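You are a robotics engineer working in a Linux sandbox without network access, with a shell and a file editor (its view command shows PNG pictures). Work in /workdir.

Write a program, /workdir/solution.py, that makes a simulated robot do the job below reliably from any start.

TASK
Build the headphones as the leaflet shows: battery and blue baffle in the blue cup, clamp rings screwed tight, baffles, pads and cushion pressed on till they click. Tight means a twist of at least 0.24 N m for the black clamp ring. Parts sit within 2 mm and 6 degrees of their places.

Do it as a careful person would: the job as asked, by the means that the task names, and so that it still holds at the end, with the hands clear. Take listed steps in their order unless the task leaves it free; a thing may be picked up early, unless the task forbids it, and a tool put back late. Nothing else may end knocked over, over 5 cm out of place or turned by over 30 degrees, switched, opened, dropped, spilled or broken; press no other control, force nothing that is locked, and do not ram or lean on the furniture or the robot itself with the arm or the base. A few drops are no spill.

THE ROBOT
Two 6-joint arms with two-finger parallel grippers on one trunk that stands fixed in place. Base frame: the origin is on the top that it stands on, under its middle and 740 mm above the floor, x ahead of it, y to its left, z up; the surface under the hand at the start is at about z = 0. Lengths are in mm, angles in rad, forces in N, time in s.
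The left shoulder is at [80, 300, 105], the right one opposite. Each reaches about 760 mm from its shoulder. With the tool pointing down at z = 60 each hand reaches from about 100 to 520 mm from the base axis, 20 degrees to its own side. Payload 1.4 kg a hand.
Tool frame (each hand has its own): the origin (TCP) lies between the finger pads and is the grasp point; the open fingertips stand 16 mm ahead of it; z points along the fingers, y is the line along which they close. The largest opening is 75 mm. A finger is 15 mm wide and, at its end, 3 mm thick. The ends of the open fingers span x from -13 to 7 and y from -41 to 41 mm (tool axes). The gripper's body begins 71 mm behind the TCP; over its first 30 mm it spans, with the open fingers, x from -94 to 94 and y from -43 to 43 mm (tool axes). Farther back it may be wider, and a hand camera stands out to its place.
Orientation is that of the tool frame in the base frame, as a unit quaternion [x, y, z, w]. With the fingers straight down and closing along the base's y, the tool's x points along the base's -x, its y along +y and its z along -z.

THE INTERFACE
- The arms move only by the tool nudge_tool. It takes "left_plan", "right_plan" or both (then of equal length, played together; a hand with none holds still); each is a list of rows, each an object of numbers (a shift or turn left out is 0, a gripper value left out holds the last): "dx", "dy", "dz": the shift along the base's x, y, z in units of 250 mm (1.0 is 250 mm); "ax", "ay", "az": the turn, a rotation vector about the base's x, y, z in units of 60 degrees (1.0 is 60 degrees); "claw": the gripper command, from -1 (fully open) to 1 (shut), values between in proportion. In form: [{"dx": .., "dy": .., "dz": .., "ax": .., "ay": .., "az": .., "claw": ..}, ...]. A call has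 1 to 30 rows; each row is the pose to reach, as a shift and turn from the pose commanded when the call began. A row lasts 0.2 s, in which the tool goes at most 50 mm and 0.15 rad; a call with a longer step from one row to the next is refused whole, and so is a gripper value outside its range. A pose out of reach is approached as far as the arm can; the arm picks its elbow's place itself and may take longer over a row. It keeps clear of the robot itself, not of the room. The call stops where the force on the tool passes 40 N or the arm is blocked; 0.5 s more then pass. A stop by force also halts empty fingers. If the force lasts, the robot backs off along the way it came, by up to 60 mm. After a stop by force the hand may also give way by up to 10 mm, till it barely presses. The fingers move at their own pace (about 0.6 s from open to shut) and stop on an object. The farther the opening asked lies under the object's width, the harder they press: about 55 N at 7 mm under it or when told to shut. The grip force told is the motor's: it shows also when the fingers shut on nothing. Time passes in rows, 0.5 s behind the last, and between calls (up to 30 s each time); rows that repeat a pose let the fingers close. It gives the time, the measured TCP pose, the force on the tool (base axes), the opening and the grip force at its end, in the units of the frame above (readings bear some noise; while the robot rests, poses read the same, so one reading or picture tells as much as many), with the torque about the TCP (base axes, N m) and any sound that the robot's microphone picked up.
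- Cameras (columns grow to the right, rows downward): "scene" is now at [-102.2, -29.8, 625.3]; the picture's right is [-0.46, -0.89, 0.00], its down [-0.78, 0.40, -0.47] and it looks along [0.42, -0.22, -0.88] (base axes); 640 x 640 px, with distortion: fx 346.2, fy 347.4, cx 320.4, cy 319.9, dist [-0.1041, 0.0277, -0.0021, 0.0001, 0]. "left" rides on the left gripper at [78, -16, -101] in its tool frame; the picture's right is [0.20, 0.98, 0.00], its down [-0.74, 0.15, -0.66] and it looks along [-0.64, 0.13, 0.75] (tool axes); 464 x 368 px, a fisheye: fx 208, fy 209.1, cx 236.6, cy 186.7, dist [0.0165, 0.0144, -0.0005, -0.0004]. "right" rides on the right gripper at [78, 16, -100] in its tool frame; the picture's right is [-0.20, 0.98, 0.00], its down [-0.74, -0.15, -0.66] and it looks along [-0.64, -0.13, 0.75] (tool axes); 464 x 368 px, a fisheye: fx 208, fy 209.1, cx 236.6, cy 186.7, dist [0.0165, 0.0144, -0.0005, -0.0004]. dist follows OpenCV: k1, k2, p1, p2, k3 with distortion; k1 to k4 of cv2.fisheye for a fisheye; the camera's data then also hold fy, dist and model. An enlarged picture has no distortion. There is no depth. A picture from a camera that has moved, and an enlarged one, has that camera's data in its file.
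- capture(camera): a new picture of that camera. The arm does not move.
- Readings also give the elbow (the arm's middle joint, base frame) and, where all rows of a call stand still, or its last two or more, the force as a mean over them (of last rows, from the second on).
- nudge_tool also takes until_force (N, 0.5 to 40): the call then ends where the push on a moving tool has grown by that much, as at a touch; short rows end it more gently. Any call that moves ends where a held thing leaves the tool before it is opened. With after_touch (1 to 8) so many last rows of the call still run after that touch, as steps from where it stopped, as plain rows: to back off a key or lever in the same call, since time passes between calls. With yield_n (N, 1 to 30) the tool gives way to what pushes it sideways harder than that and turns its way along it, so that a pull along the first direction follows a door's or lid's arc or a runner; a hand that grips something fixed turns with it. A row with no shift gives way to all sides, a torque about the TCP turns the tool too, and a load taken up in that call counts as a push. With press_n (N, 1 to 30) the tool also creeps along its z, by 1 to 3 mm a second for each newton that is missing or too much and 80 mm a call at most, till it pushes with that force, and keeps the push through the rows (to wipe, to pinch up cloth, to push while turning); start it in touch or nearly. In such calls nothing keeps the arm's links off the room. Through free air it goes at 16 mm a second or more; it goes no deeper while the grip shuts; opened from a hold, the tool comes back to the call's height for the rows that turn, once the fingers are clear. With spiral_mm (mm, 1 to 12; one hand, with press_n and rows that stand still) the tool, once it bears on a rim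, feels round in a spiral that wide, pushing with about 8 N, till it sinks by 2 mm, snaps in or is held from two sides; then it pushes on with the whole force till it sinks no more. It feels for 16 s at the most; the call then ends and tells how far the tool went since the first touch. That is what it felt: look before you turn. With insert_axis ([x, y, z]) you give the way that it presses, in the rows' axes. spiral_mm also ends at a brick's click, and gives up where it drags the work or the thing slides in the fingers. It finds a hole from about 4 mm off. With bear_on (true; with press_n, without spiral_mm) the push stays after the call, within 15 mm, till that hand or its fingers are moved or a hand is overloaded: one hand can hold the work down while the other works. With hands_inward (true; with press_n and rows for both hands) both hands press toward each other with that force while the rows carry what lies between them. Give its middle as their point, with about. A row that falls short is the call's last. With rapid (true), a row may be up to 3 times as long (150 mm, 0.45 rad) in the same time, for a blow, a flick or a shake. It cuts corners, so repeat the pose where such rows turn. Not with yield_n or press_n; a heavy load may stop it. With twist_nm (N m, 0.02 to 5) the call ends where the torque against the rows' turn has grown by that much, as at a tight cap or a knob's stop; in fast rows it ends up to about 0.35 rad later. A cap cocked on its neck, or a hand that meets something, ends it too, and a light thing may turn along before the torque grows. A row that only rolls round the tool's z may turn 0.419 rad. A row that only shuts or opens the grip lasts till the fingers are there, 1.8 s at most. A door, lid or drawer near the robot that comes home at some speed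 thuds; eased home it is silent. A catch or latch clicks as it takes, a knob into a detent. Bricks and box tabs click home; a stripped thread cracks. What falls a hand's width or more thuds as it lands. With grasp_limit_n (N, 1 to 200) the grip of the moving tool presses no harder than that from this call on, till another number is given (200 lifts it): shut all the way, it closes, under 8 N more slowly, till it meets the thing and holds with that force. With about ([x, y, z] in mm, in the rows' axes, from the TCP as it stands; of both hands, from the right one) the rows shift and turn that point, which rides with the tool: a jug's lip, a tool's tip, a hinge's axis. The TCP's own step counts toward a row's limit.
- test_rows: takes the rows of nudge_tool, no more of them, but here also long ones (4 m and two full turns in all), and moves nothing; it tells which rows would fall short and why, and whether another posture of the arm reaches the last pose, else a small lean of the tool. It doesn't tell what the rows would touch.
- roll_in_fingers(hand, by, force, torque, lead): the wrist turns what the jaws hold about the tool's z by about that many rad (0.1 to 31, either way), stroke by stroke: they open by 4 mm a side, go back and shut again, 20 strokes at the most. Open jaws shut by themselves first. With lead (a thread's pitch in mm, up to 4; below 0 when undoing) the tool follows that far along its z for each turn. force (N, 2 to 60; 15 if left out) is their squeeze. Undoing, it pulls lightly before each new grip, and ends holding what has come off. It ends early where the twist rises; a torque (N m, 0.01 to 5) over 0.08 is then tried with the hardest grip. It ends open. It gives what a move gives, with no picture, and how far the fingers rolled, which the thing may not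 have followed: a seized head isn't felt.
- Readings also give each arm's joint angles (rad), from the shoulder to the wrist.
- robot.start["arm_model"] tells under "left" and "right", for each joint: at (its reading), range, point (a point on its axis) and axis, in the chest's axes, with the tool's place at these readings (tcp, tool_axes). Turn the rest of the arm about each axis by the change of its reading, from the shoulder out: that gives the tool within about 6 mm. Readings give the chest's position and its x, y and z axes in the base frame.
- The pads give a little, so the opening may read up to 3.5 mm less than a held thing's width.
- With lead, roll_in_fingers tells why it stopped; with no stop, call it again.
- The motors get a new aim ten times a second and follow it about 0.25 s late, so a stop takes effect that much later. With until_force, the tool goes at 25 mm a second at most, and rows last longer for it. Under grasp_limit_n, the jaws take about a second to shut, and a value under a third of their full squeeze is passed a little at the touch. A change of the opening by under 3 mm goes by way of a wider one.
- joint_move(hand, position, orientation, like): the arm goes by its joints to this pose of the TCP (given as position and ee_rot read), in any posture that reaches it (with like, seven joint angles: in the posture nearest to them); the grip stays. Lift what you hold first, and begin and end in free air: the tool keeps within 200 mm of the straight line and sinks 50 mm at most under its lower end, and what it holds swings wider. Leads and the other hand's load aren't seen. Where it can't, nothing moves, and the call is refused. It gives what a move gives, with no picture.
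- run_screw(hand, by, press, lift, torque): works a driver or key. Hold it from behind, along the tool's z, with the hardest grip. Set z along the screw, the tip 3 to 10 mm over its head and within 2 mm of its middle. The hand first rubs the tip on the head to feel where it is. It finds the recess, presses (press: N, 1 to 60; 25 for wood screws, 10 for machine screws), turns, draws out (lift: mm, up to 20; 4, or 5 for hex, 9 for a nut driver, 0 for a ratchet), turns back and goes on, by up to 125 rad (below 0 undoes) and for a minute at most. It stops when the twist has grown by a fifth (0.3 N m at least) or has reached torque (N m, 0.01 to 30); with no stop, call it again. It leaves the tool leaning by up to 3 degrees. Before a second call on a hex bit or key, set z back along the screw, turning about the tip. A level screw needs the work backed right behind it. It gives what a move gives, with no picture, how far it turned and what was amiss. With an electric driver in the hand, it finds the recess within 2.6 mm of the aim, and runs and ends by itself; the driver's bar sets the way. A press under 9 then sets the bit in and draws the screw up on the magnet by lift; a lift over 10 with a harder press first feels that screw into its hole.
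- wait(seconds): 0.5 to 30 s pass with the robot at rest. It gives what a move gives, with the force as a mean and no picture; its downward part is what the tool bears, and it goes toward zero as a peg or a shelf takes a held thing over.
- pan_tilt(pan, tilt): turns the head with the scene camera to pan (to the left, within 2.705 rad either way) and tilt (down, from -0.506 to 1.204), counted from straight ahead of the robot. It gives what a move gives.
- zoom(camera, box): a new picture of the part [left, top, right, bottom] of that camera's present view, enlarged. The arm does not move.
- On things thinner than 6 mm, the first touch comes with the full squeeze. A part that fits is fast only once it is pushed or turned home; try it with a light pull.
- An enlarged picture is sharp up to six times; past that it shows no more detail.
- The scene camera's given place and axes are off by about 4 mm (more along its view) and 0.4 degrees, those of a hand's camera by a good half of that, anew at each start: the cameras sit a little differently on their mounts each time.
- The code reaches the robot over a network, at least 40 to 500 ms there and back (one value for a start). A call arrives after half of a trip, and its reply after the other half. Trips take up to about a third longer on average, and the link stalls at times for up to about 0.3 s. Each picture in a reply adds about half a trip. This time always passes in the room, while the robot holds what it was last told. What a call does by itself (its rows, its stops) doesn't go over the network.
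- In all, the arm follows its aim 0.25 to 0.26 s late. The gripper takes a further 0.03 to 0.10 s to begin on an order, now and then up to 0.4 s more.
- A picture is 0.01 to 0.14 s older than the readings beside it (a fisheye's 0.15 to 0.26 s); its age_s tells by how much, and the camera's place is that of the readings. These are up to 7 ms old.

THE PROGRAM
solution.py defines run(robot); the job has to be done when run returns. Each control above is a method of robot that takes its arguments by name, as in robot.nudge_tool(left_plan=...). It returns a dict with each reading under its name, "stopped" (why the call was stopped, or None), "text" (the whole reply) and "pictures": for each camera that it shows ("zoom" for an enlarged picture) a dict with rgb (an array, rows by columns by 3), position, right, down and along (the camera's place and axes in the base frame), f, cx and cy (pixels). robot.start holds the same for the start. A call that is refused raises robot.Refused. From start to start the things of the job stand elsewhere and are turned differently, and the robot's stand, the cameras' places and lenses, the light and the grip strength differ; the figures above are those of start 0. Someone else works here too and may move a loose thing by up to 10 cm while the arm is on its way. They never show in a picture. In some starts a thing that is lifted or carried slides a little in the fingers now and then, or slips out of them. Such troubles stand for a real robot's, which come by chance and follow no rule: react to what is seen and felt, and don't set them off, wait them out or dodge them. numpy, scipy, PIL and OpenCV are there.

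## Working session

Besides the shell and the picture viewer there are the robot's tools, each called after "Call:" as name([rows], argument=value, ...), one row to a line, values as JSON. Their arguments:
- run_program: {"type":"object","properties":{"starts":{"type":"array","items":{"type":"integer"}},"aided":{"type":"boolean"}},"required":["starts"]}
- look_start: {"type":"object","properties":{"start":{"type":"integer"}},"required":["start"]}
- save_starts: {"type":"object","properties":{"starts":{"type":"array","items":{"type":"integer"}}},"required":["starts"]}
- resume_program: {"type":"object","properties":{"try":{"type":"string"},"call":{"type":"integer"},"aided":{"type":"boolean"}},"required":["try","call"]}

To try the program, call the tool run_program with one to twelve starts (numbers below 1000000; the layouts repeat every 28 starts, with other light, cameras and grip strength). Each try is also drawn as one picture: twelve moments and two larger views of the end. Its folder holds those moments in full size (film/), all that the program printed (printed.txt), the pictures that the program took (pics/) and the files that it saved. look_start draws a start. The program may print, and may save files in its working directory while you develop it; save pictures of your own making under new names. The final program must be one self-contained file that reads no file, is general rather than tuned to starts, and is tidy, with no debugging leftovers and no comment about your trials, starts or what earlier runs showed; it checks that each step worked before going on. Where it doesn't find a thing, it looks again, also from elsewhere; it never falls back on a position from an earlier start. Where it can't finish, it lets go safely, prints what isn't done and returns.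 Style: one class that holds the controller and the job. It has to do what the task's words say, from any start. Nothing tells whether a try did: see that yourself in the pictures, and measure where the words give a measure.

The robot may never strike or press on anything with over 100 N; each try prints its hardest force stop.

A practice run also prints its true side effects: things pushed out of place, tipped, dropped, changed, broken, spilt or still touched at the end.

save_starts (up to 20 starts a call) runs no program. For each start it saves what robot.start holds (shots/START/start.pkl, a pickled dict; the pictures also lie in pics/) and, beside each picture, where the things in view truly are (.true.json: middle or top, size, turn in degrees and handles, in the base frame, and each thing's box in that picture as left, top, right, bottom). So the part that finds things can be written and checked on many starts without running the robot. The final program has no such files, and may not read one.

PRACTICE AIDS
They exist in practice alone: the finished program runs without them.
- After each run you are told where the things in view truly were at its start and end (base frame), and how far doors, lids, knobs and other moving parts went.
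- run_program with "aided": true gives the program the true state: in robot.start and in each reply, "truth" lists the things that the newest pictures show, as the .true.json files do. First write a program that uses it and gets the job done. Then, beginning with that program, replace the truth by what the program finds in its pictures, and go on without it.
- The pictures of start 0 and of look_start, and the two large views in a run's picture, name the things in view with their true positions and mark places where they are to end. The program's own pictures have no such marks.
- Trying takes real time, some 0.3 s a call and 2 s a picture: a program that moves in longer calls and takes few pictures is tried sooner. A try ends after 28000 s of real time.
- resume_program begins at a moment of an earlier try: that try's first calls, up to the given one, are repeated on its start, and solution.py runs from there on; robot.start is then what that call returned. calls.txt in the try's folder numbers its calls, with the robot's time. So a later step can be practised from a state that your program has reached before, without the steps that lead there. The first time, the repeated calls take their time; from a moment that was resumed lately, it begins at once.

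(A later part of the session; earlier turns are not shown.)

Call:
run_program(starts=[86,95,98,44,101,105,110,108], aided=true)

```text
start 86: the program ran to its end; ended at 538 s after 207 calls; force stops 0; side effects: none; picture: runs/034_start86/film.png
truly, at the start (base frame, mm): pouch battery middle [228.0, 215.0, 17.0], turned -86.0 degrees; radio module middle [376.0, -297.0, 17.0], turned 75.0 degrees; felt disc middle [159.0, 228.0, 4.0], turned 141.0 degrees; gold driver middle [321.0, 276.0, 20.0], turned -94.0 degrees; steel grille middle [308.0, 353.0, 19.0], turned -90.0 degrees; felt disc middle [59.0, -142.0, 4.0], turned -51.0 degrees; gold driver middle [454.0, -211.0, 20.0], turned -102.0 degrees; steel grille middle [308.0, -223.0, 19.0], turned -90.0 degrees; blue baffle middle [171.0, 39.0, 14.0], turned -140.0 degrees; black clamp ring middle [429.0, 387.0, 20.0], turned -70.0 degrees; brown ear pad middle [424.0, 269.0, 27.0], turned 31.0 degrees; red baffle middle [234.0, -137.0, 18.0], turned -11.0 degrees; black clamp ring middle [537.0, -204.0, 14.0], turned -144.0 degrees; brown ear pad middle [481.0, -348.0, 23.0], turned -147.0 degrees; headband cushion middle [332.0, -354.0, 20.0], turned -128.0 degrees; headphone frame middle [358.0, 65.0, 28.0], turned -90.0 degrees
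truly, at the end (base frame, mm): radio module middle [376.0, -297.0, 17.0], turned 75.0 degrees; felt disc middle [159.0, 228.0, 4.0], turned 141.0 degrees; gold driver middle [321.0, 276.0, 20.0], turned -94.0 degrees; steel grille middle [308.0, 353.0, 19.0], turned -90.0 degrees; felt disc middle [59.0, -142.0, 4.0], turned -51.0 degrees; gold driver middle [454.0, -211.0, 20.0], turned -102.0 degrees; steel grille middle [308.0, -223.0, 19.0], turned -90.0 degrees; blue baffle middle [171.0, 39.0, 14.0], turned -140.0 degrees; black clamp ring middle [429.0, 387.0, 20.0], turned -70.0 degrees; brown ear pad middle [424.0, 269.0, 27.0], turned 31.0 degrees; red baffle middle [234.0, -137.0, 18.0], turned -11.0 degrees; black clamp ring middle [537.0, -204.0, 14.0], turned -144.0 degrees; brown ear pad middle [481.0, -348.0, 23.0], turned -147.0 degrees; headband cushion middle [331.0, -125.0, 27.0], turned 42.0 degrees; grey work board middle [350.0, 65.0, 16.0], turned -90.0 degrees; headphone frame middle [358.0, 65.0, 28.0], turned -90.0 degrees

start 95: the program ran to its end; ended at 294 s after 129 calls; force stops 0; side effects: none; picture: runs/034_start95/film.png
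truly, at the start (base frame, mm): pouch battery middle [228.0, -85.0, 17.0], turned -86.0 degrees; radio module middle [422.0, -529.0, 17.0], turned -116.0 degrees; felt disc middle [181.0, -322.0, 12.0], turned -71.0 degrees; gold driver middle [132.0, -171.0, 8.0], turned -10.0 degrees; steel grille middle [308.0, 53.0, 19.0], turned -90.0 degrees; felt disc middle [232.0, -461.0, 16.0], turned -90.0 degrees; gold driver middle [228.0, -607.0, 20.0], turned 5.0 degrees; steel grille middle [308.0, -523.0, 19.0], turned -90.0 degrees; blue baffle middle [264.0, 160.0, 18.0], turned -9.0 degrees; black clamp ring middle [182.0, 48.0, 17.0], turned -93.0 degrees; brown ear pad middle [457.0, -31.0, 27.0], turned 5.0 degrees; red baffle middle [345.0, -429.0, 18.0], turned -154.0 degrees; black clamp ring middle [149.0, -532.0, 8.0], turned 41.0 degrees; brown ear pad middle [365.0, -648.0, 24.0], turned -1.0 degrees; headband cushion middle [540.0, -599.0, 17.0], turned 9.0 degrees; headphone frame middle [358.0, -235.0, 28.0], turned -90.0 degrees
truly, at the end (base frame, mm): pouch battery middle [228.0, -85.0, 17.0], turned -86.0 degrees; radio module middle [422.0, -529.0, 17.0], turned -116.0 degrees; felt disc middle [181.0, -322.0, 12.0], turned -71.0 degrees; gold driver middle [132.0, -171.0, 8.0], turned -10.0 degrees; felt disc middle [232.0, -461.0, 16.0], turned -90.0 degrees; gold driver middle [228.0, -607.0, 20.0], turned 5.0 degrees; steel grille middle [308.0, -523.0, 19.0], turned -90.0 degrees; brown ear pad middle [457.0, -31.0, 27.0], turned 5.0 degrees; red baffle middle [345.0, -429.0, 18.0], turned -154.0 degrees; black clamp ring middle [149.0, -532.0, 8.0], turned 41.0 degrees; brown ear pad middle [365.0, -648.0, 24.0], turned -1.0 degrees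; headband cushion middle [462.0, -235.0, 28.0], turned -90.0 degrees; headphone frame middle [358.0, -235.0, 28.0], turned -90.0 degrees; grey work board middle [350.0, -235.0, 16.0], turned -90.0 degrees
The headphones are built.

start 98: the program ran to its end; ended at 201 s after 113 calls; force stops 0; side effects: none; picture: runs/034_start98/film.png
truly, at the start (base frame, mm): pouch battery middle [228.0, 215.0, 17.0], turned -86.0 degrees; radio module middle [188.0, -102.0, 16.0], turned -36.0 degrees; gold driver middle [412.0, 457.0, 20.0], turned -13.0 degrees; steel grille middle [308.0, 353.0, 19.0], turned -90.0 degrees; felt disc middle [210.0, -337.0, 15.0], turned 13.0 degrees; gold driver middle [152.0, 56.0, 8.0], turned 76.0 degrees; steel grille middle [308.0, -223.0, 19.0], turned -90.0 degrees; blue baffle middle [95.0, 161.0, 6.0], turned -179.0 degrees; black clamp ring middle [450.0, 369.0, 20.0], turned -21.0 degrees; brown ear pad middle [407.0, 263.0, 27.0], turned 17.0 degrees; red baffle middle [318.0, -123.0, 18.0], turned -90.0 degrees; black clamp ring middle [320.0, -287.0, 20.0], turned 175.0 degrees; brown ear pad middle [571.0, -273.0, 15.0], turned -39.0 degrees; headband cushion middle [375.0, -352.0, 21.0], turned 124.0 degrees; headphone frame middle [358.0, 65.0, 28.0], turned -90.0 degrees; grey work board middle [350.0, 65.0, 16.0], turned -90.0 degrees
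truly, at the end (base frame, mm): pouch battery middle [228.0, 215.0, 17.0], turned -86.0 degrees; felt disc middle [134.0, 402.0, 4.0], turned -99.0 degrees; gold driver middle [412.0, 457.0, 20.0], turned -13.0 degrees; steel grille middle [308.0, 353.0, 19.0], turned -90.0 degrees; felt disc middle [210.0, -337.0, 15.0], turned 13.0 degrees; steel grille middle [308.0, -223.0, 19.0], turned -90.0 degrees; black clamp ring middle [450.0, 369.0, 20.0], turned -21.0 degrees; brown ear pad middle [407.0, 263.0, 27.0], turned 17.0 degrees; red baffle middle [318.0, -123.0, 18.0], turned -90.0 degrees; black clamp ring middle [320.0, -287.0, 20.0], turned 175.0 degrees; brown ear pad middle [571.0, -273.0, 15.0], turned -39.0 degrees; headband cushion middle [462.0, 64.0, 28.0], turned -90.0 degrees; headphone frame middle [358.0, 65.0, 28.0], turned -90.0 degrees; grey work board middle [350.0, 65.0, 16.0], turned -90.0 degrees
The headphones are built.

start 44: the program ran to its end; ended at 492 s after 225 calls; force stops 0; side effects: none; picture: runs/034_start44/film.png
truly, at the start (base frame, mm): pouch battery middle [228.0, 315.0, 17.0], turned -86.0 degrees; radio module middle [292.0, -232.0, 17.0], turned 46.0 degrees; felt disc middle [251.0, 560.0, 16.0], turned 90.0 degrees; steel grille middle [308.0, 453.0, 19.0], turned -90.0 degrees; felt disc middle [215.0, -207.0, 16.0], turned 74.0 degrees; gold driver middle [243.0, -32.0, 20.0], turned -127.0 degrees; steel grille middle [308.0, -123.0, 19.0], turned -90.0 degrees; blue baffle middle [147.0, 172.0, 6.0], turned 180.0 degrees; black clamp ring middle [498.0, 456.0, 20.0], turned -149.0 degrees; brown ear pad middle [368.0, 344.0, 27.0], turned 10.0 degrees; red baffle middle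 [138.0, -74.0, 6.0], turned -18.0 degrees; black clamp ring middle [357.0, -253.0, 15.0], turned -174.0 degrees; brown ear pad middle [434.0, -25.0, 27.0], turned -90.0 degrees; headband cushion middle [539.0, -225.0, 15.0], turned 93.0 degrees; headphone frame middle [358.0, 165.0, 28.0], turned -90.0 degrees; grey work board middle [350.0, 165.0, 16.0], turned -90.0 degrees
truly, at the end (base frame, mm): pouch battery middle [228.0, 315.0, 17.0], turned -86.0 degrees; radio module middle [292.0, -232.0, 17.0], turned 46.0 degrees; felt disc middle [251.0, 560.0, 16.0], turned 90.0 degrees; gold driver middle [151.0, 409.0, 8.0], turned 128.0 degrees; steel grille middle [308.0, 453.0, 19.0], turned -90.0 degrees; felt disc middle [215.0, -207.0, 16.0], turned 74.0 degrees; gold driver middle [243.0, -32.0, 20.0], turned -127.0 degrees; steel grille middle [307.0, -122.0, 19.0], turned -90.0 degrees; black clamp ring middle [498.0, 456.0, 20.0], turned -149.0 degrees; brown ear pad middle [368.0, 344.0, 27.0], turned 10.0 degrees; red baffle middle [138.0, -74.0, 6.0], turned -18.0 degrees; black clamp ring middle [357.0, -253.0, 15.0], turned -174.0 degrees; brown ear pad middle [434.0, -25.0, 27.0], turned -90.0 degrees; headband cushion middle [398.0, -134.0, 28.0], turned -90.0 degrees; grey work board middle [350.0, 165.0, 16.0], turned -90.0 degrees; headphone frame middle [358.0, 165.0, 28.0], turned -90.0 degrees

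start 101: the program ran to its end; ended at 302 s after 139 calls; force stops 0; side effects: none; picture: runs/034_start101/film.png
truly, at the start (base frame, mm): pouch battery middle [178.0, -135.0, 17.0], turned -86.0 degrees; felt disc middle [420.0, 15.0, 16.0], turned -25.0 degrees; gold driver middle [369.0, 84.0, 20.0], turned -179.0 degrees; steel grille middle [258.0, 3.0, 19.0], turned -90.0 degrees; felt disc middle [146.0, -662.0, 16.0], turned -123.0 degrees; gold driver middle [108.0, -459.0, 8.0], turned 2.0 degrees; steel grille middle [258.0, -573.0, 19.0], turned -90.0 degrees; blue baffle middle [271.0, -83.0, 18.0], turned 71.0 degrees; black clamp ring middle [239.0, 102.0, 20.0], turned 46.0 degrees; brown ear pad middle [387.0, -78.0, 27.0], turned 92.0 degrees; red baffle middle [48.0, -566.0, 6.0], turned 15.0 degrees; black clamp ring middle [356.0, -449.0, 20.0], turned 19.0 degrees; brown ear pad middle [282.0, -698.0, 24.0], turned -57.0 degrees; headband cushion middle [480.0, -553.0, 20.0], turned 13.0 degrees; grey work board middle [300.0, -285.0, 16.0], turned -90.0 degrees; headphone frame middle [308.0, -285.0, 28.0], turned -90.0 degrees
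truly, at the end (base frame, mm): pouch battery middle [178.0, -135.0, 17.0], turned -86.0 degrees; radio module middle [122.0, -398.0, 11.0], turned -128.0 degrees; felt disc middle [146.0, -662.0, 16.0], turned -123.0 degrees; gold driver middle [108.0, -459.0, 8.0], turned 2.0 degrees; steel grille middle [258.0, -573.0, 19.0], turned -89.0 degrees; blue baffle middle [271.0, -83.0, 18.0], turned 71.0 degrees; brown ear pad middle [387.0, -78.0, 27.0], turned 92.0 degrees; red baffle middle [48.0, -566.0, 6.0], turned 15.0 degrees; black clamp ring middle [356.0, -449.0, 20.0], turned 19.0 degrees; brown ear pad middle [282.0, -698.0, 24.0], turned -57.0 degrees; headband cushion middle [412.0, -285.0, 28.0], turned -90.0 degrees; headphone frame middle [308.0, -285.0, 28.0], turned -90.0 degrees; grey work board middle [300.0, -285.0, 16.0], turned -90.0 degrees
The headphones are built.

start 105: the program ran to its end; ended at 235 s after 122 calls; force stops 0; side effects: none; picture: runs/034_start105/film.png
truly, at the start (base frame, mm): pouch battery middle [228.0, 15.0, 17.0], turned -86.0 degrees; radio module middle [136.0, -364.0, 5.0], turned -129.0 degrees; felt disc middle [200.0, -49.0, 16.0], turned -65.0 degrees; gold driver middle [174.0, 66.0, 10.0], turned 75.0 degrees; steel grille middle [308.0, 153.0, 19.0], turned -90.0 degrees; felt disc middle [243.0, -485.0, 16.0], turned 119.0 degrees; gold driver middle [173.0, -518.0, 10.0], turned -67.0 degrees; steel grille middle [308.0, -423.0, 19.0], turned -90.0 degrees; blue baffle middle [90.0, -165.0, 6.0], turned 91.0 degrees; black clamp ring middle [199.0, 240.0, 20.0], turned -78.0 degrees; brown ear pad middle [408.0, 210.0, 27.0], turned 157.0 degrees; red baffle middle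 [318.0, -323.0, 18.0], turned -90.0 degrees; black clamp ring middle [560.0, -454.0, 8.0], turned -169.0 degrees; brown ear pad middle [438.0, -385.0, 27.0], turned 145.0 degrees; headband cushion middle [329.0, -554.0, 20.0], turned 96.0 degrees; headphone frame middle [358.0, -135.0, 28.0], turned -90.0 degrees
truly, at the end (base frame, mm): radio module middle [136.0, -364.0, 5.0], turned -129.0 degrees; steel grille middle [308.0, 153.0, 19.0], turned -90.0 degrees; felt disc middle [243.0, -485.0, 16.0], turned 119.0 degrees; gold driver middle [173.0, -518.0, 10.0], turned -67.0 degrees; steel grille middle [308.0, -423.0, 19.0], turned -90.0 degrees; blue baffle middle [90.0, -165.0, 6.0], turned 91.0 degrees; black clamp ring middle [199.0, 240.0, 20.0], turned -78.0 degrees; red baffle middle [318.0, -323.0, 18.0], turned -90.0 degrees; black clamp ring middle [560.0, -454.0, 8.0], turned -169.0 degrees; brown ear pad middle [438.0, -385.0, 27.0], turned 145.0 degrees; headband cushion middle [462.0, -136.0, 28.0], turned -90.0 degrees; headphone frame middle [358.0, -136.0, 28.0], turned -90.0 degrees
The headphones are built.

start 110: the program ran to its end; ended at 538 s after 232 calls; force stops 0; side effects: none; picture: runs/034_start110/film.png
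truly, at the start (base frame, mm): pouch battery middle [228.0, 315.0, 17.0], turned -86.0 degrees; radio module middle [234.0, -56.0, 17.0], turned -123.0 degrees; felt disc middle [284.0, 538.0, 16.0], turned 35.0 degrees; gold driver middle [136.0, 442.0, 8.0], turned 49.0 degrees; steel grille middle [308.0, 453.0, 19.0], turned -90.0 degrees; felt disc middle [61.0, -116.0, 4.0], turned -57.0 degrees; gold driver middle [354.0, -228.0, 20.0], turned -65.0 degrees; steel grille middle [308.0, -123.0, 19.0], turned -90.0 degrees; blue baffle middle [308.0, 333.0, 18.0], turned 90.0 degrees; black clamp ring middle [180.0, 542.0, 16.0], turned -36.0 degrees; brown ear pad middle [435.0, 461.0, 27.0], turned 99.0 degrees; red baffle middle [242.0, -227.0, 18.0], turned -138.0 degrees; black clamp ring middle [165.0, -49.0, 14.0], turned 169.0 degrees; brown ear pad middle [137.0, 47.0, 15.0], turned -7.0 degrees; headband cushion middle [514.0, -245.0, 17.0], turned -128.0 degrees; headphone frame middle [358.0, 165.0, 28.0], turned -90.0 degrees
truly, at the end (base frame, mm): radio module middle [234.0, -56.0, 17.0], turned -123.0 degrees; gold driver middle [136.0, 442.0, 8.0], turned 49.0 degrees; steel grille middle [308.0, 453.0, 19.0], turned -90.0 degrees; felt disc middle [61.0, -116.0, 4.0], turned -57.0 degrees; gold driver middle [354.0, -228.0, 20.0], turned -65.0 degrees; steel grille middle [308.0, -123.0, 19.0], turned -90.0 degrees; black clamp ring middle [180.0, 542.0, 16.0], turned -36.0 degrees; brown ear pad middle [435.0, 461.0, 27.0], turned 99.0 degrees; red baffle middle [242.0, -227.0, 18.0], turned -138.0 degrees; black clamp ring middle [165.0, -49.0, 14.0], turned 169.0 degrees; brown ear pad middle [137.0, 47.0, 15.0], turned -7.0 degrees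; headband cushion middle [355.0, -41.0, 28.0], turned 139.0 degrees; headphone frame middle [358.0, 165.0, 28.0], turned -90.0 degrees; grey work board middle [350.0, 165.0, 16.0], turned -90.0 degrees; headphone leaflet middle [625.0, 165.0, 133.0], turned -90.0 degrees

start 108: the program ran to its end; ended at 417 s after 221 calls; force stops 0; side effects: none; picture: runs/034_start108/film.png
truly, at the start (base frame, mm): pouch battery middle [228.0, 215.0, 17.0], turned -86.0 degrees; radio module middle [308.0, -106.0, 17.0], turned -53.0 degrees; gold driver middle [278.0, 419.0, 20.0], turned -66.0 degrees; steel grille middle [308.0, 353.0, 19.0], turned -90.0 degrees; felt disc middle [6.0, -148.0, 4.0], turned 17.0 degrees; gold driver middle [540.0, -197.0, 8.0], turned 30.0 degrees; steel grille middle [308.0, -223.0, 19.0], turned -90.0 degrees; blue baffle middle [130.0, 177.0, 6.0], turned 164.0 degrees; black clamp ring middle [454.0, 398.0, 20.0], turned -41.0 degrees; brown ear pad middle [434.0, 255.0, 27.0], turned -90.0 degrees; red baffle middle [176.0, 52.0, 14.0], turned 178.0 degrees; black clamp ring middle [140.0, -121.0, 8.0], turned 69.0 degrees; brown ear pad middle [367.0, -346.0, 25.0], turned 143.0 degrees; headband cushion middle [226.0, -322.0, 28.0], turned -66.0 degrees; headphone frame middle [358.0, 65.0, 28.0], turned -90.0 degrees; grey work board middle [350.0, 65.0, 16.0], turned -90.0 degrees
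truly, at the end (base frame, mm): pouch battery middle [287.0, 131.0, 20.0], turned -90.0 degrees; radio module middle [308.0, -106.0, 17.0], turned -53.0 degrees; felt disc middle [288.0, 131.0, 28.0], turned -50.0 degrees; gold driver middle [278.0, 419.0, 20.0], turned -66.0 degrees; steel grille middle [308.0, 353.0, 19.0], turned -90.0 degrees; felt disc middle [287.0, -1.0, 22.0], turned -134.0 degrees; gold driver middle [540.0, -197.0, 8.0], turned 30.0 degrees; steel grille middle [308.0, -223.0, 19.0], turned -90.0 degrees; blue baffle middle [130.0, 177.0, 6.0], turned 164.0 degrees; black clamp ring middle [454.0, 398.0, 20.0], turned -41.0 degrees; brown ear pad middle [434.0, 255.0, 27.0], turned -90.0 degrees; red baffle middle [176.0, 52.0, 14.0], turned 178.0 degrees; brown ear pad middle [367.0, -346.0, 25.0], turned 143.0 degrees; headband cushion middle [226.0, -322.0, 28.0], turned -66.0 degrees; headphone frame middle [358.0, 65.0, 28.0], turned -90.0 degrees; grey work board middle [350.0, 65.0, 16.0], turned -90.0 degrees
The headphones are built.
```

```bash
cd /workdir; for s in 86 44 110 95 101; do echo "== $s"; dev/st 034_start$s cushion 200 130 | grep -E "option|SETBACK|heard|SLID|FAILED|held" | cut -c1-110| head -24; done
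```

```text
== 86
[59 141] option right cost 7.3 pick 0.9 pitch 1.57 at [329 -356 20.] stop [336 -135 9.]
[67 160] held 0.59 [0.4 0.4 0 -2.8 0.3 0.4] 30.1
[92 239] option right cost 7.0 pick 0.5 pitch 1.57 at [325 -124 27.] stop [336 -135 9.]
[99 250] held 0.88 [-1 0.1 -1.1 -0.4 0 0.1] 29.7
[116 295] see FAILED cushion [332.15 -133.55 26.65] [([328, -128, 27], 90)]
[116 295] SETBACK the cushion is not where it was ['approach', 'approach', 'approach', 'see']
[129 342] option right cost 6.9 pick 0.5 pitch 1.57 at [325 -125 27.] stop [336 -135 9.]
[135 351] held 0.88 [0.5 0.2 -0.4 -1 0 0.5] 29.9
[159 422] option right cost 6.5 pick 0.1 pitch 1.57 at [327 -122 28.] stop [336 -135 9.]
[166 433] held 0.90 [0 -0.4 -0.2 -0.6 0.1 0.4] 30.1
[189 506] option right cost 7.0 pick 0.5 pitch 1.57 at [325 -125 27.] stop [336 -135 9.]
[196 517] held 0.91 [-0.2 0.5 -0.6 -1.4 0.1 0.3] 30.1
 option, seen, stop = self.approach(part, self.place_pose(place) @ kind.seat)
== 44
[62 96] option right cost 16.9 pick 9.5 pitch 1.82 at [533 -229 15.] stop [380 -156 21.]
[70 110] held 0.86 [0.6 -5.1 -3.4 -6.8 -0.1 -0 ] 31.6
[89 153] option right cost 7.7 pick 0.4 pitch 1.57 at [415 -157 27.] stop [380 -156 21.]
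[95 160] held 0.96 [-0.2 0.5 -0.3 -0.3 0.1 0.3] 30.4
[119 229] option right cost 0.8 pick 0.5 pitch 0.00 at [385 -156 28.] stop [403 -136 12.]
[125 236] held 0.83 [0.9 -0.5 -0.9 -1 1.1 4 ] 19.1
[151 314] option right cost 0.6 pick 0.3 pitch 0.00 at [394 -136 28.] stop [403 -136 12.]
[157 320] held 0.69 [-0.1 0.4 -0.4 -0.7 1 2.4] 19.2
[179 378] option right cost 0.5 pick 0.3 pitch 0.00 at [393 -135 28.] stop [403 -136 12.]
[185 385] held 0.74 [1.1 0.6 -0.1 -1.7 0.9 2.3] 19.0
[209 448] SETBACK no sure grip on the cushion ['approach', 'approach']
[223 488] SETBACK no sure grip on the cushion ['approach', 'approach']
 option, seen, stop = self.approach(part, self.place_pose(place) @ kind.seat)
== 110
[81 200] option right cost 12.4 pick 3.8 pitch 1.57 at [510 -243 16.] stop [374 -50 9.]
[89 211] held 0.72 [-0 0.3 0.4 0.1 -0.3 0.1] 30.0
[108 251] see FAILED cushion [378.16 -46.49 30.23] [([390, -42, 27], 90)]
[108 251] SETBACK the cushion is not where it was ['approach', 'approach', 'approach', 'see']
[118 288] option right cost 5.3 pick 0.7 pitch 1.57 at [385 -38 27.] stop [356 -31 9.]
[126 302] held 0.92 [-1.5 -0.2 -0 -0.6 -0 0.3] 29.9
[150 359] option right cost 4.9 pick 0.3 pitch 1.57 at [354 -16 27.] stop [356 -31 9.]
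[156 368] held 0.89 [-0.5 -0.6 0.2 -0.7 0.4 -0.1] 30.2
[179 423] option right cost 5.9 pick 0.4 pitch 1.57 at [356 -14 28.] stop [356 -31 9.]
[187 435] held 0.88 [-0.7 -0.5 -0.1 -0.1 -0 0.2] 29.7
[213 502] option right cost 6.2 pick 0.3 pitch 1.57 at [356 -15 27.] stop [353 -30 9.]
[220 512] held 0.80 [-1.2 0.2 -1 -0.5 0.4 0.9] 29.9
 option, seen, stop = self.approach(part, self.place_pose(place) @ kind.seat)
== 95
[63 157] option right cost 29.5 pick 14.7 pitch 1.32 at [546 -602 16.] stop [344 -38 9.]
[71 174] held 0.23 [0 0 0 -0 -0 -0.] 30.9
[75 184] SLID [-3.1 3 -5.9 5.8 16 -8.4]
[75 184] SETBACK the cushion has slid in the fingers ['set_down', 'check_hold']
[98 231] option right cost 5.6 pick 3.5 pitch 0.20 at [341 -36 27.] stop None
[106 247] held 0.60 [-0.8 0.1 -0.7 1.6 0.3 -1.4] 19.4
[111 256] SLID [0.2 -0.1 0.3 0.6 0.1 -0.5]
[120 276] ! nudge_tool None {'heard': 'snap'}
== 101
[62 142] option right cost 24.2 pick 5.2 pitch 1.57 at [482 -563 19.] stop [268 -497 9.]
[70 160] held 0.67 [-1 -0.9 -1.4 -0.3 0.1 -0.2] 29.9
[88 199] option right cost 5.5 pick 0.1 pitch 1.57 at [269 -475 27.] stop [226 -496 9.]
[96 211] held 0.88 [-1.2 -0.2 -0.3 -1.8 -0.2 -0 ] 30.2
[110 238] option right cost 4.2 pick 3.9 pitch 0.00 at [221 -493 27.] stop None
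[117 254] held 0.59 [-0 0.4 -2 -1.7 2 -3.9] 19.2
[130 282] ! nudge_tool None {'heard': 'snap'}
```

```bash
cd /workdir; wc -l src/*.py; ls runs | tail -20; cat src/90_job.py
```

```text
   90 src/10_math.py
   86 src/20_shape.py
  196 src/25_parts.py
  198 src/30_vision.py
   59 src/40_kin.py
  191 src/50_arm.py
  273 src/60_plan.py
  177 src/70_look.py
  130 src/80_find.py
  296 src/90_job.py
 1696 total
032_start101
032_start105
032_start108
032_start110
032_start44
032_start86
032_start87
032_start89
032_start90
032_start95
032_start98
033_start98
034_start101
034_start105
034_start108
034_start110
034_start44
034_start86
034_start95
034_start98

    # ------------------------------------------------------------ handling

    def choose(self, name, place):
        """The part for a place: one that already lies there, else the one on that side."""
        if self.missing(name) > 0:
            self.survey(name)
        if self.missing(name) > 0:          # it is nowhere else to be seen, so it may have fallen into its place
            self.note(name, self.place_pose(place) @ KINDS[name].seat, 0)
        parts = [part for part in self.loose if part.name == name]
        if not parts:
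            raise Setback(f'no {name} is to be seen')
        return max(parts, key=lambda part: (self.place_at(middle(part)) == place, middle(part)[1] * PLACES[place][1, 3]))

    def approach(self, part, goal):
        """Brings a hand over a part.  Returns the grip to take, the part's pose as seen, and the pose at which it
        has to be set down on its way (None if that grip takes it to its goal)."""
        for _ in range(4):
            options, stop = self.ways(part, goal)
            if not options and not part.sure:
                self.see(self.hover(self.arms, middle(part), (65, 100)), part)
                continue
            option = self.travel(options)
            seen = self.see(option.arm, part)
            T = part.pose @ option.hold
            if norm(change(option.pose, T) * LEVER) < 30:
                if self.strain(option.arm, T[None], option.opening, part)[0] < option.pick + 1.5:
                    return option, seen, stop
        raise Setback(f'no sure grip on the {part.name}')

    def grasp(self, part, option, seen):
        """Grips a part from just over it, after one more look."""
        arm, T = option.arm, seen @ option.hold
        above = carry(seen, part.kind.skin)[:, 2].max() - carry(T, TIP)[2] + 8
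        self.glide(arm, backed_off(T, above), 12)
        seen = self.see(arm, part)
        if norm(change(T, seen @ option.hold) * LEVER) > 12:
            raise Setback(f'the {part.name} has moved')
        self.glide(arm, seen @ option.hold, 4)
        self.settle(arm, seen @ option.hold)
        self.jaws(arm, 0)
        arm.part, arm.held, arm.width, part.sure = part, option.tip @ inv(self.tool(arm)) @ seen, option.width, False
        self.feel(arm)

    def lift(self, arm):
        """Lifts the part in a hand a little, and finds how it sits between the fingers."""
        kind = arm.part.kind
        self.glide(arm, pose((0, 0, 22)) @ self.tool(arm), 7)
        self.feel(arm)
        T = self.tool(arm) @ arm.held
        view = self.look(arm, carry(T, kind.middle), kind.radius + 12)
        found = locate(view, kind, [T], 5, (1.5, 1.5, 1.5, .04, .04, .04))
        if found.score > .35:
            arm.held = inv(self.tool(arm)) @ found.pose

    def bring(self, arm, goals, rise):
        """Carries the part in a hand to rise mm over the handiest of some poses, and returns that."""
        poses = goals @ inv(arm.held)
        costs = self.strain(arm, poses, arm.width + 3, arm.part, 4) + np.arange(len(poses)) / 500
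        choice = self.travel(self.ranked(arm, poses, costs, rise))
        self.feel(arm)
        return choice.pose @ arm.held

    def let_go(self, arm):
        """Opens the fingers a little, draws them off the part and opens them fully.  A part that pops out as they
        open is pressed in again.  A finger that is under the part is drawn out level, so as not to tip it."""
        for tries_left in 2, 1, 0:
            clicked = self.clicked
            self.relax(arm)
            self.jaws(arm, arm.width + 5)
            if self.clicked or not clicked or not tries_left:
                break
            self.jaws(arm, 0)
            self.press(arm, self.tool(arm))
        arm.part.pose, arm.part = self.tool(arm) @ arm.held, None
        x, y, z = self.tool(arm)[:3, 1]
        if abs(z) > .35:
            self.glide(arm, pose((*unit(np.array([x, y]) * z) * -18, -1)) @ self.tool(arm), 4)
        self.glide(arm, backed_off(self.tool(arm), RISE - 2), 8)
        self.jaws(arm, 75)

    def set_down(self, arm, goals):
        kind = arm.part.kind
        goal = self.bring(arm, pose((0, 0, 1.5)) @ goals, 15)
        self.check_hold(arm, self.look(arm, carry(self.tool(arm) @ arm.held, kind.middle), kind.radius + 12))
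        T = aligned(kind, pose((0, 0, -1.5)) @ goal, self.tool(arm) @ arm.held) @ inv(arm.held)
        self.glide(arm, T, 3)
        self.follow(arm, self.trace(arm, [T] * 3), push=4)
        self.let_go(arm)

    def put_aside(self, arm):
        """Sets the part in a hand down on a free spot of the board, as it hangs."""
        part = arm.part
        part.pose = self.tool(arm) @ arm.held
        hanging = pose(-middle(part)) @ part.pose
        self.set_down(arm, np.array([self.rest(part.kind, pose(spot) @ yaw(k * pi / 3) @ hanging)
                                     for spot in self.free_spots(part)[:80] for k in range(6)]))

    def press(self, arm, T):
        """Presses down at a tool pose, ever harder, till something clicks."""
        for force in 8, 14, 20, 26:
            if not self.clicked:
                self.follow(arm, self.trace(arm, [T] * 3), push=force)

    def insert(self, arm, place):
        """Seats the part in a hand.  While it is seen to stay proud or aside, lifts it and allows for that drift."""
        kind, drift = arm.part.kind, np.zeros(3)
        self.bring(arm, self.place_pose(place) @ kind.seat @ symmetries(kind), kind.entry + 12)
        self.glide(arm, pose((0, 0, kind.entry + 6)) @ self.sight(arm, place, 1), 3)
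        T = self.sight(arm, place, .5)
        for tolerance in 1.1, 1.2, 1.3, 1.5, 1.7:
            T = pose(-drift) @ T
            if place == 'band':             # the cushion's thick side, which hangs lower, is led by the band
                for shift in (-2, 0, 29), (-2, 0, 22), (1.5, 0, 21):
                    self.glide(arm, pose(shift) @ T, 2)
                self.wiggle(arm, T, 21, 12)
                self.glide(arm, pose((0, 0, -2)) @ T, 2)
            else:
                self.wiggle(arm, T, kind.entry + 3.5, kind.proud - 3)
            self.doubt[30:, 30:] += spread(.7, .7, .006)
            if kind.clicks:
                self.press(arm, self.tool(arm))
            if self.clicked == kind.clicks:  # it has clicked in; or a ring has caught its thread, and tugs at it
                return
            T = self.sight(arm, place, .5)
            off = change(T @ arm.held, self.tool(arm) @ arm.held)[:3]
            if not kind.clicks and max(norm(off[:2]), off[2] - kind.proud) < tolerance + kind.proud / 3:
                return
            drift = np.clip(drift + off * [.7, .7, 0], -2.5, 2.5)
            self.glide(arm, pose((0, 0, kind.entry + 6) - drift) @ T, 3)
        raise Setback(f'the {arm.part.name} does not go into its place')

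    def look_over(self, place):
        """Brings an empty hand over a place."""
        return self.hover(self.arms, carry(self.place_pose(place), OVER), (65, 110))

    def assemble(self, name, place):
        """Brings a part to its place, by way of a stopover if no one grip can, and checks that it sits there."""
        kind = KINDS[name]
        for arm in self.arms:
            if arm.part:                    # after a setback: begin anew, with a free view of the place
                self.put_aside(arm)
                self.watch(self.look_over(place), place, 1)
        for _ in range(6):
            part = self.choose(name, place)
            there = self.place_at(middle(part)) == place
            if there and (self.clicked if kind.clicks else self.examine(self.look_over(place), part, place, 1)):
                break
            option, seen, stop = self.approach(part, self.place_pose(place) @ kind.seat)
            arm = option.arm
            self.grasp(part, option, seen)
            if there and kind.clicks and stop is None:      # it may only lack a push
                self.press(arm, self.tool(arm))
            if not (kind.clicks and self.clicked):
                self.lift(arm)
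                if stop is not None:
                    self.set_down(arm, stop @ symmetries(kind))
                    continue
                self.insert(arm, place)
            self.let_go(arm)
            if self.clicked if kind.clicks else self.examine(arm, part, place, .7):
                break
        else:
            raise Setback(f'the {name} does not get to its place')
        self.drop(part)
        if place != 'band' and kind.seat[2, 3] > 20:
            self.models[place] = shape(*self.models[place].solids, *shifted(kind.model, kind.seat[:3, 3], kind.clicks))

    # ------------------------------------------------------------ screwing

    def ring_poses(self, arm, place):
        """Upright tool poses round the ring of a cup, 0.1 rad apart, in the order in which they screw it down."""
        ring = self.place_pose(place) @ KINDS['ring'].seat
        outward = np.arctan2(*(ring[:2, 3] - arm.chain.base)[::-1])
        grip = grip_pose(pose((0, 0, 7)), 0)
        return np.array([pose(ring[:3, 3]) @ yaw(outward - angle) @ grip for angle in np.arange(-13, 14) * .1])

    def grip_ring(self, arm, place, share):
        """Brings the open fingers to the beginning of a stroke and shuts them on the ring."""
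        self.watch(arm, place, share)
        poses = self.ring_poses(arm, place)
        self.glide(arm, poses[0], 5)
        self.settle(arm, poses[0])
        self.jaws(arm, 0, 25)
        if abs(arm.opening - 53) > 4:
            raise Setback('the clamp ring is not between the fingers')
        self.follow(arm, self.trace(arm, poses[[0, 0]]), push=10)
        return poses

    def screw(self, place):
        """Runs the ring of a cup down, bearing on it so that its baffle stays clicked in, and tightens it."""
        arm = min(self.arms, key=lambda arm: norm(self.place_pose(place)[:2, 3] - arm.chain.base))
        self.travel([Record(arm=arm, pose=self.ring_poses(arm, place)[0], rise=25, opening=64)])
        stiff = False
        for stroke in range(12):
            poses = self.grip_ring(arm, place, .7 if stroke else 1)
            if stiff:                       # the proof: a slow short turn has to meet the full twist
                path = self.trace(arm, [moved(poses[0], change(poses[0], poses[1]) * .4 * k) for k in range(1, 21)])
                tight = self.follow(arm, path, push=10, twist_nm=PROOF_TWIST)
            else:
                tight = self.follow(arm, self.trace(arm, poses[1:]), push=10, twist_nm=RUN_TWIST)
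            done, stiff = stiff and tight, tight
            self.doubt[30:, 30:] += spread(.7, .7, .008)
            self.press(arm, self.tool(arm))
            self.relax(arm)
            self.jaws(arm, 64)
            if done and self.clicked:
                break
            here = norm(change(poses, self.tool(arm))[:, 3:], axis=1).argmin()
            self.follow(arm, self.trace(arm, pose((0, 0, 3)) @ poses[here::-1]))
        else:
            raise Setback('a clamp ring does not get tight')
        self.glide(arm, pose((0, 0, 35)) @ self.tool(arm), 8)
        self.anchor(arm)
        self.models[place] = shape(*self.models[place].solids, *CLAMP)
        self.watch(arm, place, 1)

    # ------------------------------------------------------------ the job

    def is_home(self, arm):
        """Whether the part in a hand has clicked in or is down in its cup, and so may not be lifted."""
        kind, T = arm.part.kind, self.tool(arm) @ arm.held
        gap = min(norm((T - self.place_pose(place) @ kind.seat)[:3, 3]) for place in TINT)
        return self.clicked if kind.clicks else gap < kind.proud + 2.5

    def recover(self):
        """After a setback: lets go of what isn't properly held, and draws low hands up."""
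        for part in self.loose:
            part.sure = False
        for arm in self.arms:
            if arm.part and (abs(arm.opening + 1 - arm.width) > 5 or self.is_home(arm)):
                part, arm.part = arm.part, None
                part.pose = self.rest(part.kind, self.tool(arm) @ arm.held)
            if not arm.part and arm.opening < 70:
                self.jaws(arm, arm.opening + 8)
            if carry(self.tool(arm), TIP)[2] < 70:
                self.shift(arm, (0, 0, 40))
            if arm.adrift:
                self.anchor(arm)

    def attempt(self, action, *arguments):
        """Does a step, anew after each setback."""
        self.shunned = []
        for tries_left in range(7, -1, -1):
            try:
                if tries_left < 7:
                    self.recover()
                return action(*arguments)
            except Setback:
                if not tries_left:
                    raise

    def prepare(self):
        if self.board is None:
            for arm in self.arms:
                self.anchor(arm)
            self.find_frame()
        for arm in self.arms:
            if not arm.calibrated:
                self.calibrate(arm)
        self.survey(self.steps[0][0])

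    def withdraw(self):
        for arm in self.arms:
            if arm.part:
                self.put_aside(arm)
        for arm in self.arms:
            self.park(arm)

    def do_steps(self):
        while self.steps:
            name, place = self.steps[0]
            if name == 'screw':
                self.attempt(self.screw, place)
            else:
                self.clicked = not KINDS[name].clicks
                self.attempt(self.assemble, name, place)
            self.steps.pop(0)

    def build(self):
        try:
            self.attempt(self.prepare)
            self.do_steps()
            print('The headphones are built.')
        except Setback as setback:
            print(f'Gave up, as {setback}.  Not done:', ', '.join(f'{name} ({place})' for name, place in self.steps))
        try:
            self.recover()
            if self.board is not None:
                self.attempt(self.withdraw)
        except Setback as setback:
            print(f'The hands are not drawn back, as {setback}.')


def run(robot):
    HeadphoneBuilder(robot).build()
```

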